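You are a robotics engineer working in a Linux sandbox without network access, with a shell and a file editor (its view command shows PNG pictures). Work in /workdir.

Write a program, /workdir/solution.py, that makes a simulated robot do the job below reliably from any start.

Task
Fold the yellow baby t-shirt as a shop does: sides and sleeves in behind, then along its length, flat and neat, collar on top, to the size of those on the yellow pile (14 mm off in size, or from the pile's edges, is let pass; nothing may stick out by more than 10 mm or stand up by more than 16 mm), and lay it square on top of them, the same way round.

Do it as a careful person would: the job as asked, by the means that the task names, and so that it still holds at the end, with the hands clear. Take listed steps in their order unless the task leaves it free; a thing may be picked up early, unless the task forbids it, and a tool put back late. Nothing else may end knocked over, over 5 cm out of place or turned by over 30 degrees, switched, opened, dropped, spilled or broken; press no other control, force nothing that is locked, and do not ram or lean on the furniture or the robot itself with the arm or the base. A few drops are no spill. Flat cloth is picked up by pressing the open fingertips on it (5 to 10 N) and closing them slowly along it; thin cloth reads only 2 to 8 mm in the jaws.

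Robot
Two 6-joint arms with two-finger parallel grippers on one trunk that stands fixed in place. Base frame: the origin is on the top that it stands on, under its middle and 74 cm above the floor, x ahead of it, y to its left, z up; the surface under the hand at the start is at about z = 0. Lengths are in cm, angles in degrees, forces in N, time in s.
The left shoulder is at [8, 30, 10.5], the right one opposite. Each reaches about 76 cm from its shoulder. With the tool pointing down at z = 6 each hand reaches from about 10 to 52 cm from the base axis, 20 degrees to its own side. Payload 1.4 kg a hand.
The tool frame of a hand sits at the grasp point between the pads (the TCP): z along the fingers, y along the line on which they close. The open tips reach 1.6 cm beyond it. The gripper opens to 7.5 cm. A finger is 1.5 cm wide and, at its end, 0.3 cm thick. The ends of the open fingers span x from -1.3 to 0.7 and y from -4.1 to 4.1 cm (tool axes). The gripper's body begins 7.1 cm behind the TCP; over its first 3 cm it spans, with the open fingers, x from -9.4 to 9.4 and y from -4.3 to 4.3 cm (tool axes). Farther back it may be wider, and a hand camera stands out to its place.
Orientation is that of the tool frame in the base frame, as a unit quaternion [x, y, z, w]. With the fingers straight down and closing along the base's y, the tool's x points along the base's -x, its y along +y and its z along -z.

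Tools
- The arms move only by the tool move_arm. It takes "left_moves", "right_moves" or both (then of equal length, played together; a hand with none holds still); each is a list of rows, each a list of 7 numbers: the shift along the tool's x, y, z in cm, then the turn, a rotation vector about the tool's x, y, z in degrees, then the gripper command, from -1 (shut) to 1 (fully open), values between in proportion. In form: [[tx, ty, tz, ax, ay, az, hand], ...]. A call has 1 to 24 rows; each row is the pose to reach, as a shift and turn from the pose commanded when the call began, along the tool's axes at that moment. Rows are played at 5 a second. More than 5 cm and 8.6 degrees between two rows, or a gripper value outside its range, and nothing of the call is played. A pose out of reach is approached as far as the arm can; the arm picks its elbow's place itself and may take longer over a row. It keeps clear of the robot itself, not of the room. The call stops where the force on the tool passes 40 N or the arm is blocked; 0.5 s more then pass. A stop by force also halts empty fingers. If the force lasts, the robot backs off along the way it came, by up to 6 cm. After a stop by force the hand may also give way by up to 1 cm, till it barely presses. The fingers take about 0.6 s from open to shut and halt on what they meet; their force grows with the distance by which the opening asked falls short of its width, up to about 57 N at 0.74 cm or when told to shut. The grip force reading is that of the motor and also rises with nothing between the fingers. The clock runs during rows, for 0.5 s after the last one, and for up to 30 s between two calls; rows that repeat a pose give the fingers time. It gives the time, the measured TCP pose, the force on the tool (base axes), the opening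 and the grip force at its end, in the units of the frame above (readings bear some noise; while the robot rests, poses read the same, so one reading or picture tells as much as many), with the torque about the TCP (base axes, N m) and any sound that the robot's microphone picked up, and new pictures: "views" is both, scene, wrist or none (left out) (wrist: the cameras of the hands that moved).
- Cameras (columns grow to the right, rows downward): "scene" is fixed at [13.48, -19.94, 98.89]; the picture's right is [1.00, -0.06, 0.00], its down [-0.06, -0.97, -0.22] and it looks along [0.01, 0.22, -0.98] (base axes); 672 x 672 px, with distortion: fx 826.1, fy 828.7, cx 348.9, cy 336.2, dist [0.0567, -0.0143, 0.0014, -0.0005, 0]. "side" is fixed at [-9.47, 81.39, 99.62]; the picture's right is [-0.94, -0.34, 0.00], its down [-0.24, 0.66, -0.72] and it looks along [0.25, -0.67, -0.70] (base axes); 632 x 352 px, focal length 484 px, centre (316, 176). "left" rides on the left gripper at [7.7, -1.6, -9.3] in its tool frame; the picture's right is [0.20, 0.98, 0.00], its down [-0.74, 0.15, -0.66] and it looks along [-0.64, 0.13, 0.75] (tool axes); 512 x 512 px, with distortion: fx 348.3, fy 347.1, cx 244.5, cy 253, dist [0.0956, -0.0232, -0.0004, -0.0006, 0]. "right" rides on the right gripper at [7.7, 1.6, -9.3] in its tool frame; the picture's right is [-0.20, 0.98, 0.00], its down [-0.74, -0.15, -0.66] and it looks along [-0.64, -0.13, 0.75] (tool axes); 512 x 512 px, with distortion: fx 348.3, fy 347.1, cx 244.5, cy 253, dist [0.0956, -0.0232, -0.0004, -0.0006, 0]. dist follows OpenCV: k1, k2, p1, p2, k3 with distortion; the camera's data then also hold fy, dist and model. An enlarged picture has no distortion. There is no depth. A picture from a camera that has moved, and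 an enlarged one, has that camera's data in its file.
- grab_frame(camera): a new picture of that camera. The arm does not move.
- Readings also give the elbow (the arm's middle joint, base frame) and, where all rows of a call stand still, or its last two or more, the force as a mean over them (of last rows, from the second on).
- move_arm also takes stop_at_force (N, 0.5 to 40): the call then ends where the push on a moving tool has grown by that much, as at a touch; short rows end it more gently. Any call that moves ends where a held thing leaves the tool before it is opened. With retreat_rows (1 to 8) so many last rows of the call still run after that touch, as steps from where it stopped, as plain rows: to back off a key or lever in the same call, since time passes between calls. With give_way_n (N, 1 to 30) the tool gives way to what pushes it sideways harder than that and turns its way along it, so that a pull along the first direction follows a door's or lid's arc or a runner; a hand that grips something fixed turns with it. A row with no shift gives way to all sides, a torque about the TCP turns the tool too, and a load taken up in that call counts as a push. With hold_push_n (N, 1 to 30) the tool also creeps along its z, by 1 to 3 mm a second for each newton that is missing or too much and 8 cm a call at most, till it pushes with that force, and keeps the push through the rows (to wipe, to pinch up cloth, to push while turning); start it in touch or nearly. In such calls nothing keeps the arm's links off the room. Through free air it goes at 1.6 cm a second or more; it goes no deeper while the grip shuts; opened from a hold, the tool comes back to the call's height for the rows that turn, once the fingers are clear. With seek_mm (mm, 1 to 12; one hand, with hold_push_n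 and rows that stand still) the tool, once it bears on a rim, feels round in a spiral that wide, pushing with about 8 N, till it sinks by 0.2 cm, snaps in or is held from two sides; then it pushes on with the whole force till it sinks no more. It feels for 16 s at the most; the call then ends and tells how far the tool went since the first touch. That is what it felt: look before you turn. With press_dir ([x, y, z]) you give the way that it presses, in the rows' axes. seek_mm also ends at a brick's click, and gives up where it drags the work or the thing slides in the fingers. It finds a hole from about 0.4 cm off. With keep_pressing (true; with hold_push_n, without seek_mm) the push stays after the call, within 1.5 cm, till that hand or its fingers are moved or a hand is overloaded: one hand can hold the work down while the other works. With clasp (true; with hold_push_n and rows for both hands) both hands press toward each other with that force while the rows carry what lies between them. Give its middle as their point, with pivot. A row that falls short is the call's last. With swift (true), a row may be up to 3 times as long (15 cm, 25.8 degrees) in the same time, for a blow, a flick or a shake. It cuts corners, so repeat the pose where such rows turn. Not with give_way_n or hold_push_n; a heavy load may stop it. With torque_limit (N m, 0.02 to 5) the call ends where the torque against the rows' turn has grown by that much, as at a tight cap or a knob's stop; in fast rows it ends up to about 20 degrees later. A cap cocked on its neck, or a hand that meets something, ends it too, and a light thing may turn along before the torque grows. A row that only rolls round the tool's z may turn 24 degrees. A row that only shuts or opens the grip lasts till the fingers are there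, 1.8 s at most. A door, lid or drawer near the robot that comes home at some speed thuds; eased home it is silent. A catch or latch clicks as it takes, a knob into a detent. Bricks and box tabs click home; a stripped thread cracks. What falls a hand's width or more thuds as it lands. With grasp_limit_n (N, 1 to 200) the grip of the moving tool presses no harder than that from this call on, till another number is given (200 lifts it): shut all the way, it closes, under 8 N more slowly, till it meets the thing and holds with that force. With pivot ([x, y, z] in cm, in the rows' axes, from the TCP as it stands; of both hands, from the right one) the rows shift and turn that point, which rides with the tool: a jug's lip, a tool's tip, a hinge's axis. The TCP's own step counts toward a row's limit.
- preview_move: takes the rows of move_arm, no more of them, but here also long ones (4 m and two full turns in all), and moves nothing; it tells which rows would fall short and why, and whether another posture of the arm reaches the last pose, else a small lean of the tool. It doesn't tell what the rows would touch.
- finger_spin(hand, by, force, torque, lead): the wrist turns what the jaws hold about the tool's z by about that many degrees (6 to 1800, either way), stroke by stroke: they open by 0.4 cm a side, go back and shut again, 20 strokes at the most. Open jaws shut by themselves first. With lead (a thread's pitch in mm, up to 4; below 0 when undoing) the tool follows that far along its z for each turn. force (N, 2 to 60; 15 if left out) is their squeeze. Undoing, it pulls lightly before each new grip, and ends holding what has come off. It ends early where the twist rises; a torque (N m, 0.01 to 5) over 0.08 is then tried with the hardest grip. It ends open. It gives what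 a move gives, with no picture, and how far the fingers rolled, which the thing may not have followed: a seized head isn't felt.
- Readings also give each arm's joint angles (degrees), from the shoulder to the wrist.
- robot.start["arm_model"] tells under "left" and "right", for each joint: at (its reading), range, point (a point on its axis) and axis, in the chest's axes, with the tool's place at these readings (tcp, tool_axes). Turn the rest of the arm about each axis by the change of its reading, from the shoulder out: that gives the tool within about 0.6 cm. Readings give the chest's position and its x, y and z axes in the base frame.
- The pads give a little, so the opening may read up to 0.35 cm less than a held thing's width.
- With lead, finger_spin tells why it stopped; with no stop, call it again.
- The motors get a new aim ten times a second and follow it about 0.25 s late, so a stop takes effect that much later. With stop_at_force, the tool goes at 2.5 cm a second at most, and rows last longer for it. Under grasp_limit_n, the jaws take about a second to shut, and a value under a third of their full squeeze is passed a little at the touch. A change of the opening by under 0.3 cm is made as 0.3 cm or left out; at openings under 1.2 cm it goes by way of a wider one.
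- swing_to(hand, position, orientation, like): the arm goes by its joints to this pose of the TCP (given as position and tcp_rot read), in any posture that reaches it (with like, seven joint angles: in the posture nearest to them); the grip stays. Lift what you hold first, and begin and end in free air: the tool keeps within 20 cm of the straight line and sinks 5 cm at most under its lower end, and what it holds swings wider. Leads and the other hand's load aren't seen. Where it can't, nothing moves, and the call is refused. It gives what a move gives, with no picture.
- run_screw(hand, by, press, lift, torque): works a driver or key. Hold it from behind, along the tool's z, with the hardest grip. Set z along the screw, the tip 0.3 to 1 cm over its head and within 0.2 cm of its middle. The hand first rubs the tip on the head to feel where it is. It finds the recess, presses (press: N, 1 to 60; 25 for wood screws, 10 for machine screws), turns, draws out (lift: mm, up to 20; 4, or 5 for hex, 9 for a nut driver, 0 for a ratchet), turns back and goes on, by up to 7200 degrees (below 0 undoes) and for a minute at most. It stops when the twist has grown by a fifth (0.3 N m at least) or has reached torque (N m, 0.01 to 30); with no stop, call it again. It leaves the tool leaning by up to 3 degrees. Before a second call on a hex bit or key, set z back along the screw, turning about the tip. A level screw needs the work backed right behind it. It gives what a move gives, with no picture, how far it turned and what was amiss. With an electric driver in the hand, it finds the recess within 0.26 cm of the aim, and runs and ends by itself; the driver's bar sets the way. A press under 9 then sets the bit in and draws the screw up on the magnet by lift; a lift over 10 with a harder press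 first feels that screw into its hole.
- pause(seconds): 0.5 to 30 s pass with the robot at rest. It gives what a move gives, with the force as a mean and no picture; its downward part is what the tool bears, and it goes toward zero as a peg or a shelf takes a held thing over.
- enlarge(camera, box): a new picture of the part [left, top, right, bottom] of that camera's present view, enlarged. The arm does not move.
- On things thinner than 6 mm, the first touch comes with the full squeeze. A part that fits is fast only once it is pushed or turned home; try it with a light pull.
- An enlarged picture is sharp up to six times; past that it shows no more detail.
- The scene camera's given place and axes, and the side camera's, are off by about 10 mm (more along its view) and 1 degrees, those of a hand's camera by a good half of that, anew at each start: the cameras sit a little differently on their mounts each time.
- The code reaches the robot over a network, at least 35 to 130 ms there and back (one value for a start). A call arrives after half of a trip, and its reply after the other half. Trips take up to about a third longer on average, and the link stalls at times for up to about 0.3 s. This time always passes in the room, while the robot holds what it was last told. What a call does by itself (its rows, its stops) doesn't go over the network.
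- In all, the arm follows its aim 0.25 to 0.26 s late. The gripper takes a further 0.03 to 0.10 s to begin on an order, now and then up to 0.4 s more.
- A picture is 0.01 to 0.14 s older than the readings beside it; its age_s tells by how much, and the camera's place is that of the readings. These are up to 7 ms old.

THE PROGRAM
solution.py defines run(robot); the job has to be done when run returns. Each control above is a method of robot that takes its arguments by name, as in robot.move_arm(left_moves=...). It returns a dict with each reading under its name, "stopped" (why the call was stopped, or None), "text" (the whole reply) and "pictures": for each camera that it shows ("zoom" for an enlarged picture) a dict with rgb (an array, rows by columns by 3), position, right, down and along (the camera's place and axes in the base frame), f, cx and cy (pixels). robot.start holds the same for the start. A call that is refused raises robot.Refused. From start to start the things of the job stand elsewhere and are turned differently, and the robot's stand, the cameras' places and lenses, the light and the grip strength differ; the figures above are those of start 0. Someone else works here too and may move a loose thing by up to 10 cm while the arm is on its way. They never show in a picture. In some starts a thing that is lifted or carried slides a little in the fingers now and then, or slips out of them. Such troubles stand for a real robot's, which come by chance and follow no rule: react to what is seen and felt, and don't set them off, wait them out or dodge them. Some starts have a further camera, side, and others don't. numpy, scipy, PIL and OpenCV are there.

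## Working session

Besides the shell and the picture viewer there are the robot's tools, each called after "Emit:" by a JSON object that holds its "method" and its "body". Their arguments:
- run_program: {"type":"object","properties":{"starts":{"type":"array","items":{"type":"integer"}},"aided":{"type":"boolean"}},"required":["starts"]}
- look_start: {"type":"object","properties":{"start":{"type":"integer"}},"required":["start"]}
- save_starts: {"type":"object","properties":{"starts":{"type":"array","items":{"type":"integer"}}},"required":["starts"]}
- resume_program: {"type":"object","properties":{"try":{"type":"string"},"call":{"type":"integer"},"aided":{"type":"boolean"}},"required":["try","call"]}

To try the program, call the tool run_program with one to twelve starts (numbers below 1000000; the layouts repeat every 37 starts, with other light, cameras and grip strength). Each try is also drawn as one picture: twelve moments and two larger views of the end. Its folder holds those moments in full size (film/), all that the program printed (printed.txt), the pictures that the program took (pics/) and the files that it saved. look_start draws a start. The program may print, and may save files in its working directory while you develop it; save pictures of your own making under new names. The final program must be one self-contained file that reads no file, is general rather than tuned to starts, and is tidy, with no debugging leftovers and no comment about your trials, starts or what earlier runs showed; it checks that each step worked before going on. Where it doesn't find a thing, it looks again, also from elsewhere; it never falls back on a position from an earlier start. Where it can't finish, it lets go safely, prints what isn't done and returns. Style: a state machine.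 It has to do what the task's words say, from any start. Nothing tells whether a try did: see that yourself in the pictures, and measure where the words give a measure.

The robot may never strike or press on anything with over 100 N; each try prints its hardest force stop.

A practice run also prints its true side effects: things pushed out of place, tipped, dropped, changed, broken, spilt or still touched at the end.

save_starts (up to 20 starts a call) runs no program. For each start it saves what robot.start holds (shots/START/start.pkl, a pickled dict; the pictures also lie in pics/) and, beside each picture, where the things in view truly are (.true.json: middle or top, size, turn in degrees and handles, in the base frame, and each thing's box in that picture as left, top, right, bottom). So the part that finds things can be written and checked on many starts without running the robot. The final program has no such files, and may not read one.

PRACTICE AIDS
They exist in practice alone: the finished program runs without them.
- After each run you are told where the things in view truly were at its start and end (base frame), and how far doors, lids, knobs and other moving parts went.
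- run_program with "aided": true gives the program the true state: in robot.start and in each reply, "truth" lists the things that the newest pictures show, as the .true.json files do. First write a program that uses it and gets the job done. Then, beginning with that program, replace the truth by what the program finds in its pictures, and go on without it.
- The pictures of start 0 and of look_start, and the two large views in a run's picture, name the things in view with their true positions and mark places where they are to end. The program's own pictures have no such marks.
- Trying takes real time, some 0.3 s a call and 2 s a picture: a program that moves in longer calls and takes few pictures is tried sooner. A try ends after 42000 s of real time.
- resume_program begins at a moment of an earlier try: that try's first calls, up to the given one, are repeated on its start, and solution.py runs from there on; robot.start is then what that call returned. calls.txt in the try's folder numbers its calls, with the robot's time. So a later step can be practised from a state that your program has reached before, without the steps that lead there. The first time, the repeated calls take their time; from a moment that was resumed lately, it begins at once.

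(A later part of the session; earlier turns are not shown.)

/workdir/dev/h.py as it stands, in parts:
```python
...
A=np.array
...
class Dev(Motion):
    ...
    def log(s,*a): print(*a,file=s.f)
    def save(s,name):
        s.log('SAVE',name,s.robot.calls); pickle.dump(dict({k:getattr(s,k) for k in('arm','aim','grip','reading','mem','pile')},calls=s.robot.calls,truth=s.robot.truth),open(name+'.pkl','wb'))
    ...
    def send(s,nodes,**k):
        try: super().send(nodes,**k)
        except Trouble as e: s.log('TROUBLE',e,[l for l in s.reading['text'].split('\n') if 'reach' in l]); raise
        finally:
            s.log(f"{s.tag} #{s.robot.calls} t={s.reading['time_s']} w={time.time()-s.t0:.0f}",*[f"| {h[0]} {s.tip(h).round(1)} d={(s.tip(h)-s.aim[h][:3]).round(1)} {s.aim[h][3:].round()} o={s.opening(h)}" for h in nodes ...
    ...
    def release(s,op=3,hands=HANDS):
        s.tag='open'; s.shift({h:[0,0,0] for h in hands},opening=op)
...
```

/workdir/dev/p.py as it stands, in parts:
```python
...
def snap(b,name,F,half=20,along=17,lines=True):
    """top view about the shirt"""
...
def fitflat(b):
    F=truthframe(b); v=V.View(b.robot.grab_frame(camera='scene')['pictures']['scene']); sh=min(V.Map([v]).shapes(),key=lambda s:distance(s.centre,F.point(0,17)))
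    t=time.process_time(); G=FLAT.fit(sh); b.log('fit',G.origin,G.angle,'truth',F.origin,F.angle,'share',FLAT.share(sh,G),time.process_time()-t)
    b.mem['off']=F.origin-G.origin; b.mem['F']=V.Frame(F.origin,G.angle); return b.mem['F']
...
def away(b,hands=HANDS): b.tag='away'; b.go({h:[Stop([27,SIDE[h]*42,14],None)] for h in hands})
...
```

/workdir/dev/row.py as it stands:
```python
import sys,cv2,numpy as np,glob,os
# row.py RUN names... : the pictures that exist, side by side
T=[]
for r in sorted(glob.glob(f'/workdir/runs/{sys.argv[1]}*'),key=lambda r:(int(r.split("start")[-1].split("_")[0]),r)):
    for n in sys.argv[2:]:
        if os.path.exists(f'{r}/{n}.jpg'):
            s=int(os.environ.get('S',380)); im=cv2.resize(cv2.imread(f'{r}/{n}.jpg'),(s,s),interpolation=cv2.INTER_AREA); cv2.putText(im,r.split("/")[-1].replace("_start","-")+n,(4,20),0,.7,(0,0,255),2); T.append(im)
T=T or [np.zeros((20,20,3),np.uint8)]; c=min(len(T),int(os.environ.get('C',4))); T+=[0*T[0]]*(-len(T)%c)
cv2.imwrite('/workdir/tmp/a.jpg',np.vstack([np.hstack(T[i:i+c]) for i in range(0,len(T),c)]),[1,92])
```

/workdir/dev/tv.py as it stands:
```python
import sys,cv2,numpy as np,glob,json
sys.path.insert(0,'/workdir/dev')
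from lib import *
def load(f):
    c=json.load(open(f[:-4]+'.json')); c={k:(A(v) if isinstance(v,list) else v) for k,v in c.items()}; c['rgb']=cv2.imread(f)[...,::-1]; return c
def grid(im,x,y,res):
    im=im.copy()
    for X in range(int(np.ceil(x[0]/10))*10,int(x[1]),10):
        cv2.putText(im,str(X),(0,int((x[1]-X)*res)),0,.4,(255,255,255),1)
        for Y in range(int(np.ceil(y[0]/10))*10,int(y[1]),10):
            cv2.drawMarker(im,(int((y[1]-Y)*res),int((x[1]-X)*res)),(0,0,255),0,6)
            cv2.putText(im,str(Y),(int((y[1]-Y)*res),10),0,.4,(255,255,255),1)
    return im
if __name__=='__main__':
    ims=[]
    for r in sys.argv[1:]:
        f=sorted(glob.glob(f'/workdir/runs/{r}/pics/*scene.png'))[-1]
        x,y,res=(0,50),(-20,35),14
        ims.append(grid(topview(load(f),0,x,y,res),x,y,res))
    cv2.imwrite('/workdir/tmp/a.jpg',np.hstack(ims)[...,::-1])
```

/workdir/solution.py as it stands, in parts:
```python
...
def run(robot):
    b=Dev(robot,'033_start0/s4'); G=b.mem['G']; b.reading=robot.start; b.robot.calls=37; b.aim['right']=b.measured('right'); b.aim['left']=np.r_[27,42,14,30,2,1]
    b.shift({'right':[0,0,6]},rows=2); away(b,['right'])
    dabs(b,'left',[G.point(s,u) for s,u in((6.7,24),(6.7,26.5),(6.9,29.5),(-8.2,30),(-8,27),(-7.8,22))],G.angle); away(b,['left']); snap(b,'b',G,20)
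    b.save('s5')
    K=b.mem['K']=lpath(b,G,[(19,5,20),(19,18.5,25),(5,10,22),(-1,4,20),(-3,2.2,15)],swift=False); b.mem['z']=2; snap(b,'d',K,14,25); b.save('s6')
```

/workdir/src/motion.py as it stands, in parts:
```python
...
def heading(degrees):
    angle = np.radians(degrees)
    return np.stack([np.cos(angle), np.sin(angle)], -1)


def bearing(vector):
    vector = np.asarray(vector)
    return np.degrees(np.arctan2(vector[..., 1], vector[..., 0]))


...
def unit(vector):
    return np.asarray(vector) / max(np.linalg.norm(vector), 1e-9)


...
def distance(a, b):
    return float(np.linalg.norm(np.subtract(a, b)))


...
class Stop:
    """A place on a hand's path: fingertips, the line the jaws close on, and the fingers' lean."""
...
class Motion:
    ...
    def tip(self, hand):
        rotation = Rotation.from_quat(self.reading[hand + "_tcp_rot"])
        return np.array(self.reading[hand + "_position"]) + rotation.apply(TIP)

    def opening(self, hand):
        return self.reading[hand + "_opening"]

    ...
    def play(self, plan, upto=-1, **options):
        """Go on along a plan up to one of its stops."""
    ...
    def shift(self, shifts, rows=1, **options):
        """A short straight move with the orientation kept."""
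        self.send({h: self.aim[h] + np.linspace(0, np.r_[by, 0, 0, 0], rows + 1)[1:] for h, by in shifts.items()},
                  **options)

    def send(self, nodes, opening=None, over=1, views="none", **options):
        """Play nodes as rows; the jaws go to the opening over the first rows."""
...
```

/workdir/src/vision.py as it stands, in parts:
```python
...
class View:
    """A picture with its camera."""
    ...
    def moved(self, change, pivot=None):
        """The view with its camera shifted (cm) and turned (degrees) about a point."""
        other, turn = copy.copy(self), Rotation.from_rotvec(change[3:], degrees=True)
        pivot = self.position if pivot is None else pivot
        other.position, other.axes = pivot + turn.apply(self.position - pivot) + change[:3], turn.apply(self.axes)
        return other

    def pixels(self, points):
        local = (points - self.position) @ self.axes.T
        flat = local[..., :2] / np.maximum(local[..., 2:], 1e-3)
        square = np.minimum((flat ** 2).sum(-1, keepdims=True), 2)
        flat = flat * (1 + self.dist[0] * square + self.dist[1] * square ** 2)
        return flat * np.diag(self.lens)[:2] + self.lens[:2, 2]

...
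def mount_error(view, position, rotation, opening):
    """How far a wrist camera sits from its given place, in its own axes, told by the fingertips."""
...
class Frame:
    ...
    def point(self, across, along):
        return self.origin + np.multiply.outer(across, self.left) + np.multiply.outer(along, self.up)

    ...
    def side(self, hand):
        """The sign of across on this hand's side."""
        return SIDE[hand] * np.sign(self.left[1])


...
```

```bash
cd /workdir && sed -i "s/b.shift({'right':\[0,0,6\]},rows=2); away/b.shift({'right':[0,0,4]},rows=2); away/" solution.py && python3 - <<'EOF'
s=open('dev/h.py').read()
s=s.replace("if 'reach' in l]); raise","if 'reach' in l]); s.reading['stopped'] or 'refused' in str(e) or setattr(s,'short',1); \n"+" "*8+"else: s.short=0").replace("        else: s.short=0\n        finally:","        finally:") if 0 else s
open('dev/h.py','w').write(s)
s=open('solution.py').read()
s=s.replace("    b.shift({'right':[0,0,4]},rows=2); away","    try: b.shift({'right':[0,0,5]},rows=2)\n    except Trouble: pass\n    away")
open('solution.py','w').write(s)
EOF
cat solution.py
```

```text
import sys; sys.path.insert(0,'/workdir/dev')
from p import *
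@safe
def run(robot):
    b=Dev(robot,'033_start0/s4'); G=b.mem['G']; b.reading=robot.start; b.robot.calls=37; b.aim['right']=b.measured('right'); b.aim['left']=np.r_[27,42,14,30,2,1]
    try: b.shift({'right':[0,0,5]},rows=2)
    except Trouble: pass
    away(b,['right'])
    dabs(b,'left',[G.point(s,u) for s,u in((6.7,24),(6.7,26.5),(6.9,29.5),(-8.2,30),(-8,27),(-7.8,22))],G.angle); away(b,['left']); snap(b,'b',G,20)
    b.save('s5')
    K=b.mem['K']=lpath(b,G,[(19,5,20),(19,18.5,25),(5,10,22),(-1,4,20),(-3,2.2,15)],swift=False); b.mem['z']=2; snap(b,'d',K,14,25); b.save('s6')
```

Emit:
{"method": "resume_program", "body": {"try": "036_start0", "call": 37, "aided": true}}

```text
start 0: the program ran to its end; ended at 151 s after 13 calls; force stops 1, the hardest at 40 N; side effects: none; picture: runs/038_start0/film.png
truly, at the start (base frame, cm): yellow baby t-shirt middle [20.5, 1.5, 1.7], its own corners (two of the hem, then the upper outer ends) [[21.0, 5.8, 0.2], [18.4, 2.6, 0.2], [28.9, -4.2, 0.2], [13.4, -1.0, 1.2]], the middle of its top edge [16.7, 9.4, 0.3], 35% lying open; folded baby t-shirt middle [22.5, -26.2, 5.0], turned -89.0 degrees; folded baby t-shirt middle [22.9, -26.9, 3.0], turned -88.0 degrees; folded baby t-shirt middle [23.2, -26.4, 1.0], turned -91.0 degrees; aloe sample pack middle [5.5, 54.5, 1.2], turned -86.0 degrees
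truly, at the end (base frame, cm): yellow baby t-shirt middle [29.0, 1.2, 1.2], its own corners (two of the hem, then the upper outer ends) [[37.6, 5.9, 0.4], [25.1, 3.2, 0.2], [21.9, 5.6, 0.1], [31.4, 6.1, 0.4]], the middle of its top edge [28.5, 11.2, 0.2], 43% lying open; camomile sample pack middle [24.5, 54.5, 1.2], turned -88.0 degrees; folded baby t-shirt middle [22.5, -26.2, 5.0], turned -89.0 degrees; folded baby t-shirt middle [22.9, -26.9, 3.0], turned -88.0 degrees; folded baby t-shirt middle [23.2, -26.4, 1.0], turned -91.0 degrees; rose sample pack middle [15.0, 54.5, 1.2], turned -95.0 degrees; aloe sample pack middle [5.5, 54.5, 1.2], turned -86.0 degrees; teal sample box inner wall middle [15.0, 68.2, 0.2], turned to -0.0 degrees (shut 90.0, open 0.0); teal sample box wall top middle [15.0, 70.9, 0.2], turned to -0.0 degrees (shut 90.0, open 0.0); teal sample box right front ear middle [27.6, 73.6, 0.2], turned to -0.0 degrees (shut 90.0, open 0.0); teal sample box front wall middle [15.0, 73.7, 0.2], turned to -0.0 degrees (shut 90.0, open 0.0)
truly, parts that move: teal sample box inner wall turns from 90 (shut) to 0 (open) degrees: -0 at the start, -0 to -0 on the way, -0 at the end; teal sample box wall top turns from 90 (shut) to 0 (open) degrees: -0 at the start, -0 to -0 on the way, -0 at the end; teal sample box right front ear turns from 90 (shut) to 0 (open) degrees: -0 at the start, -0 to -0 on the way, -0 at the end; teal sample box front wall turns from 90 (shut) to 0 (open) degrees: -0 at the start, -0 to -0 on the way, -0 at the end
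```

```bash
cd /workdir && S=400 C=4 python3 dev/row.py 038 b d; cat runs/038_start0/log.txt | grep -E "truth|PINCH|SAVE|TROUBLE|PILE" | cut -c1-250
```

```text
   truth b 2.3 [[-4.6, -0.4], [5.3, 0.9], [-1.8, 25.2], [2.8, 25.8], [-1.5, 32.8]] {'centre': [26.6, 15.1, 0.6], 'lies_open': 0.58}
SAVE s5 43
PINCH 0 1 ('left', 0.65) ('right', 0.17)
   truth d 4.0 [[-9.1, 26.8], [3.7, 26.5], [6.4, 29.5], [-3.1, 28.2], [-1.2, 33.7]] {'centre': [29.0, 1.2, 1.2], 'lies_open': 0.43}
SAVE s6 50
```

View /workdir/tmp/a.jpg

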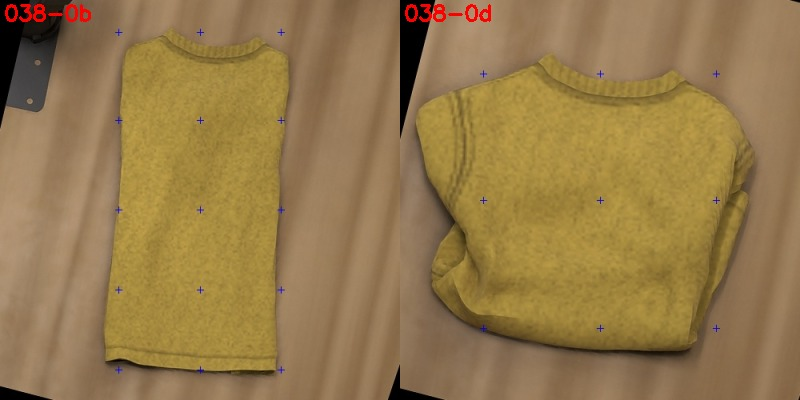

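```bash
cd /workdir && cat > dev/e.py <<'EOF'
from p import *
def wview(b,h):
    v=V.View(b.reading['pictures'][h]); r=b.reading
    m=V.mount_error(v,A(r[h+'_position']),Rotation.from_quat(r[h+'_tcp_rot']),b.opening(h)); b.log('  mount',h,m if m is None else m.round(2))
    if m is not None: b.mem['mount'+h]=m
    return v.moved(np.r_[b.mem.get('mount'+h,np.zeros(3))@v.axes,0,0,0])
def edge_at(b,h,view,p,v,name=None,height=.3,span=3.5):
    """where the cloth begins along v, from p"""
    n=heading(bearing(v)+90); T,S=np.meshgrid(np.arange(-span,span,.05),np.linspace(-.5,.5,7))
    px=view.pixels(np.dstack([p+T[...,None]*v+S[...,None]*n,np.full(T.shape,height)])).astype(np.float32)
    L=cv2.remap(view.labels,px,None,cv2.INTER_NEAREST); vote=((L==V.CLOTH)*1.-(L==V.TABLE)).sum(0); k=np.argmin(np.cumsum(vote)); d=T[0,k]
    if name:
        T,S=np.meshgrid(np.linspace(-7,7,400),np.linspace(7,-7,400)); px=view.pixels(np.dstack([p+T[...,None]*v+S[...,None]*n,np.full(T.shape,height)])).astype(np.float32)
        im=cv2.remap(view.rgb,px,None,cv2.INTER_LINEAR); cv2.drawMarker(im,(200,200),(0,0,255),0,12); cv2.drawMarker(im,(int(200+d*400/14),200),(255,0,0),0,12); cv2.imwrite(name+'.jpg',im[...,::-1])
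    return d
def edgegrip(b,spots,op=3.5,bite=1.6,z=-.7,name=None,lean=None,hover=2.2,height=.3,stay=0):
    """spots: hand -> (edge point, inward). Returns the true edge points (arm coordinates)."""
    L=lambda h:lean[h] if lean else (0,0)
    b.tag='hover'; b.go({h:[Stop(at(p+v*(bite-op/2),8),bearing(v),FREE,L(h)),Stop(at(p+v*(bite-op/2),hover),bearing(v),TOUCH,L(h),speed=14)] for h,(p,v) in spots.items()},opening=op,views='wrist')
    E={}; sh={}
    for h,(p,v) in spots.items():
        t=b.tip(h)[:2]; d=edge_at(b,h,wview(b,h),t,v,name and name+h[0],height); E[h]=p+v*((t+v*d-p)@v); sh[h]=v*(d+bite-op/2); b.log('  edge',h,round(d,2),'moved',round((E[h]-p)@v,2))
    b.tag='down'; b.send({h:b.aim[h]+A([np.r_[sh[h],0,0,0,0],np.r_[sh[h],(z-hover)/2,0,0,0],np.r_[sh[h],z-hover,0,0,0]]) for h in spots})
    b.tag='close'; b.shift({h:np.r_[spots[h][1]*stay*op/2,0] for h in spots},rows=1+(stay!=0),opening=0,over=1+(stay!=0)); b.log('PINCH',name,*[(h,b.opening(h)) for h in spots])
    return E
def flipover(b,moves,hk=.85,zr=1.,wipe=2.,rel=2.,tilt=20,grip=.8,look=None,press=True,z0=0):
    """moves: hand -> (edge, target)"""
    tr={}; Hd=(1,1,1)
    for h,(e,t) in moves.items():
        v=unit(t-e); j=b.aim[h][3]+90; c=(e+t)/2; r=distance(e,t)/2-grip; base=b.aim[h][4:]*0
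        tr[h]=[Stop(at(c-v*r*np.cos(a),.4+(zr-.4)*a/np.pi+hk*r*np.sin(a)),j,Hd,base-v*tilt*a/np.pi,speed=14) for a in np.radians([35,70,110,145,180])]
    plan=b.plan(tr); b.tag='flip'
    if look: b.play(plan,2); look()
    b.play(plan); b.release(rel,list(moves)); U={h:unit(t-e) for h,(e,t) in moves.items()}
    b.shift({h:np.r_[U[h]*wipe,.3] for h in moves},rows=2); b.shift({h:[0,0,5] for h in moves},rows=2)
EOF
cat > solution.py <<'EOF'
import sys; sys.path.insert(0,'/workdir/dev')
from e import *
@safe
def run(robot):
    b=Dev(robot,'016_start0/s2'); F=fitflat(b); S={h:F.side(h) for h in HANDS}
    E=edgegrip(b,{h:(F.point(S[h]*12.5,1.8),-S[h]*F.left) for h in HANDS},name='h')
    flipover(b,{h:(E[h],E[h]-S[h]*F.left*9.) for h in HANDS},hk=1.,tilt=0); away(b); snap(b,'a',F,20); b.save('s3')
    for h,zr in(('left',1.),('right',1.6)):
        E=edgegrip(b,{h:(F.point(S[h]*19.6,24.8),-S[h]*F.left)},name='c',bite=2.2,op=4)
        flipover(b,{h:(E[h],F.point(S[h]*-2.4,24.8))},hk=.8,zr=zr); away(b,[h]); snap(b,'b'+h[0],F,20)
    b.save('s4')
EOF
```

```text
(no output)
```

Emit:
{"method": "resume_program", "body": {"try": "016_start0", "call": 15, "aided": true}}

```text
start 0: the program ran to its end; ended at 74 s after 17 calls; force stops 0; side effects: none; picture: runs/039_start0/film.png
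truly, at the start (base frame, cm): yellow baby t-shirt middle [20.5, 1.5, 1.7], its own corners (two of the hem, then the upper outer ends) [[21.0, 5.8, 0.2], [18.4, 2.6, 0.2], [28.9, -4.2, 0.2], [13.4, -1.0, 1.2]], the middle of its top edge [16.7, 9.4, 0.3], 35% lying open; folded baby t-shirt middle [22.5, -26.2, 5.0], turned -89.0 degrees; folded baby t-shirt middle [22.9, -26.9, 3.0], turned -88.0 degrees; folded baby t-shirt middle [23.2, -26.4, 1.0], turned -91.0 degrees; aloe sample pack middle [5.5, 54.5, 1.2], turned -86.0 degrees
truly, at the end (base frame, cm): yellow baby t-shirt middle [30.6, 4.2, 0.7], its own corners (two of the hem, then the upper outer ends) [[45.3, 6.8, 1.6], [47.0, 1.0, 1.5], [22.9, -13.3, 0.6], [25.4, 2.6, 1.3]], the middle of its top edge [14.9, 6.6, 0.2], 67% lying open; folded baby t-shirt middle [22.5, -26.2, 5.0], turned -89.0 degrees; folded baby t-shirt middle [22.9, -26.9, 3.0], turned -88.0 degrees; folded baby t-shirt middle [23.2, -26.4, 1.0], turned -91.0 degrees
truly, parts that move: teal sample box inner wall turns from 90 (shut) to 0 (open) degrees: -0 at the start, -0 to -0 on the way, -0 at the end; teal sample box right front ear turns from 90 (shut) to 0 (open) degrees: -0 at the start, -0 to -0 on the way, -0 at the end; teal sample box front wall turns from 90 (shut) to 0 (open) degrees: -0 at the start, -0 to -0 on the way, -0 at the end
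TROUBLE a pose is out of reach
```

```bash
cd /workdir && S=380 C=4 python3 dev/row.py 039 hl hr cl cr a bl br; cat runs/039_start0/log.txt | grep -E "truth|PINCH|SAVE|TROUBLE|mount|edge|^close" | cut -c1-250
```

```text
fit [45.20199041  5.98040742] 180.01389174468918 truth [47.1   5.95] 179.73555981837995 share 1.0 0.17329379999999994
  mount left [-0.72  0.2   0.9 ]
  edge left 0.5 moved 0.33
  mount right [0.29 0.16 0.2 ]
  edge right -0.9 moved -0.73
close #19 t=53.7 w=27 | l [46.  17.8  0.3] d=[ 0.7 -0.4  1. ] [ 0. 16.  0.] o=0.23 | r [45.5 -7.6  0.1] d=[0.2 0.1 0.8] [ 0. 16.  0.] o=0.2
PINCH h ('left', 0.23) ('right', 0.2)
   truth a 2.8 [[-2.0, 1.1], [4.7, 0.1], [19.5, 23.4], [-19.0, 22.4], [-0.2, 32.1]] {'centre': [30.6, 5.9, 0.6], 'lies_open': 0.81}
SAVE s3 25
  mount left [-0.7   0.08  1.  ]
  edge left 2.4 moved 2.5
close #28 t=67.8 w=126 | l [22.3 22.4  0.1] d=[ 0.1 -0.3  0.8] [0. 0. 0.] o=0.2
PINCH c ('left', 0.2)
TROUBLE a pose is out of reach ['left hand out of reach, approached as far as the arm can: row 2 (row 2: joint 4 at its end (1 is at the shoulder); short by 0.6 cm and 0.0 degrees)']
```

View /workdir/tmp/a.jpg

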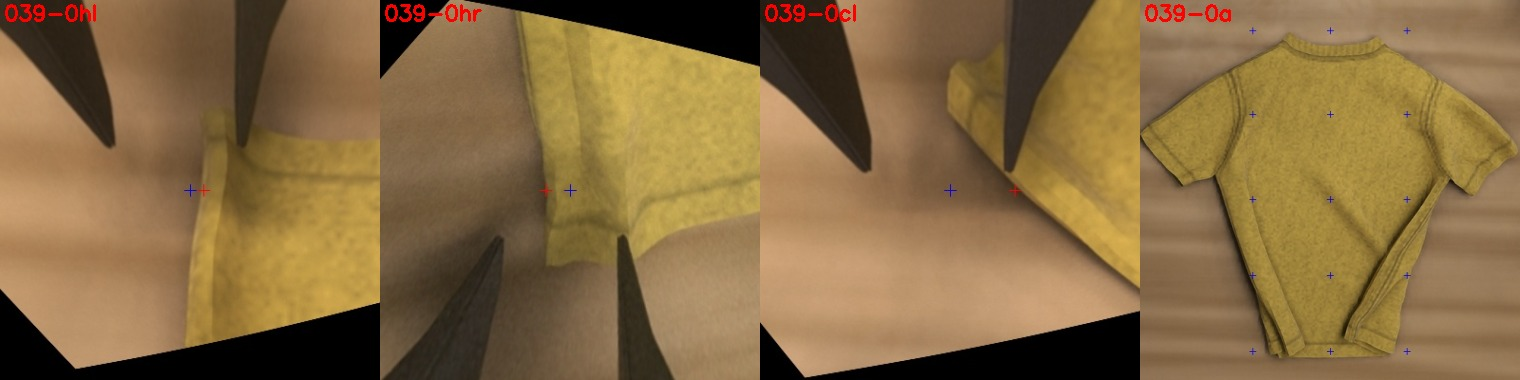

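```bash
cd /workdir && ls && cat solution.py && cat dev/e.py
```

```text
dev
pics
runs
shots
solution.py
src
start0
tmp
import sys; sys.path.insert(0,'/workdir/dev')
from e import *
@safe
def run(robot):
    b=Dev(robot,'016_start0/s2'); F=fitflat(b); S={h:F.side(h) for h in HANDS}
    E=edgegrip(b,{h:(F.point(S[h]*12.5,1.8),-S[h]*F.left) for h in HANDS},name='h')
    flipover(b,{h:(E[h],E[h]-S[h]*F.left*9.) for h in HANDS},hk=1.,tilt=0); away(b); snap(b,'a',F,20); b.save('s3')
    for h,zr in(('left',1.),('right',1.6)):
        E=edgegrip(b,{h:(F.point(S[h]*19.6,24.8),-S[h]*F.left)},name='c',bite=2.2,op=4)
        flipover(b,{h:(E[h],F.point(S[h]*-2.4,24.8))},hk=.8,zr=zr); away(b,[h]); snap(b,'b'+h[0],F,20)
    b.save('s4')
from p import *
def wview(b,h):
    v=V.View(b.reading['pictures'][h]); r=b.reading
    m=V.mount_error(v,A(r[h+'_position']),Rotation.from_quat(r[h+'_tcp_rot']),b.opening(h)); b.log('  mount',h,m if m is None else m.round(2))
    if m is not None: b.mem['mount'+h]=m
    return v.moved(np.r_[b.mem.get('mount'+h,np.zeros(3))@v.axes,0,0,0])
def edge_at(b,h,view,p,v,name=None,height=.3,span=3.5):
    """where the cloth begins along v, from p"""
    n=heading(bearing(v)+90); T,S=np.meshgrid(np.arange(-span,span,.05),np.linspace(-.5,.5,7))
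    px=view.pixels(np.dstack([p+T[...,None]*v+S[...,None]*n,np.full(T.shape,height)])).astype(np.float32)
    L=cv2.remap(view.labels,px,None,cv2.INTER_NEAREST); vote=((L==V.CLOTH)*1.-(L==V.TABLE)).sum(0); k=np.argmin(np.cumsum(vote)); d=T[0,k]
    if name:
        T,S=np.meshgrid(np.linspace(-7,7,400),np.linspace(7,-7,400)); px=view.pixels(np.dstack([p+T[...,None]*v+S[...,None]*n,np.full(T.shape,height)])).astype(np.float32)
        im=cv2.remap(view.rgb,px,None,cv2.INTER_LINEAR); cv2.drawMarker(im,(200,200),(0,0,255),0,12); cv2.drawMarker(im,(int(200+d*400/14),200),(255,0,0),0,12); cv2.imwrite(name+'.jpg',im[...,::-1])
    return d
def edgegrip(b,spots,op=3.5,bite=1.6,z=-.7,name=None,lean=None,hover=2.2,height=.3,stay=0):
    """spots: hand -> (edge point, inward). Returns the true edge points (arm coordinates)."""
    L=lambda h:lean[h] if lean else (0,0)
    b.tag='hover'; b.go({h:[Stop(at(p+v*(bite-op/2),8),bearing(v),FREE,L(h)),Stop(at(p+v*(bite-op/2),hover),bearing(v),TOUCH,L(h),speed=14)] for h,(p,v) in spots.items()},opening=op,views='wrist')
    E={}; sh={}
    for h,(p,v) in spots.items():
        t=b.tip(h)[:2]; d=edge_at(b,h,wview(b,h),t,v,name and name+h[0],height); E[h]=p+v*((t+v*d-p)@v); sh[h]=v*(d+bite-op/2); b.log('  edge',h,round(d,2),'moved',round((E[h]-p)@v,2))
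    b.tag='down'; b.send({h:b.aim[h]+A([np.r_[sh[h],0,0,0,0],np.r_[sh[h],(z-hover)/2,0,0,0],np.r_[sh[h],z-hover,0,0,0]]) for h in spots})
    b.tag='close'; b.shift({h:np.r_[spots[h][1]*stay*op/2,0] for h in spots},rows=1+(stay!=0),opening=0,over=1+(stay!=0)); b.log('PINCH',name,*[(h,b.opening(h)) for h in spots])
    return E
def flipover(b,moves,hk=.85,zr=1.,wipe=2.,rel=2.,tilt=20,grip=.8,look=None,press=True,z0=0):
    """moves: hand -> (edge, target)"""
    tr={}; Hd=(1,1,1)
    for h,(e,t) in moves.items():
        v=unit(t-e); j=b.aim[h][3]+90; c=(e+t)/2; r=distance(e,t)/2-grip; base=b.aim[h][4:]*0
        tr[h]=[Stop(at(c-v*r*np.cos(a),.4+(zr-.4)*a/np.pi+hk*r*np.sin(a)),j,Hd,base-v*tilt*a/np.pi,speed=14) for a in np.radians([35,70,110,145,180])]
    plan=b.plan(tr); b.tag='flip'
    if look: b.play(plan,2); look()
    b.play(plan); b.release(rel,list(moves)); U={h:unit(t-e) for h,(e,t) in moves.items()}
    b.shift({h:np.r_[U[h]*wipe,.3] for h in moves},rows=2); b.shift({h:[0,0,5] for h in moves},rows=2)
```

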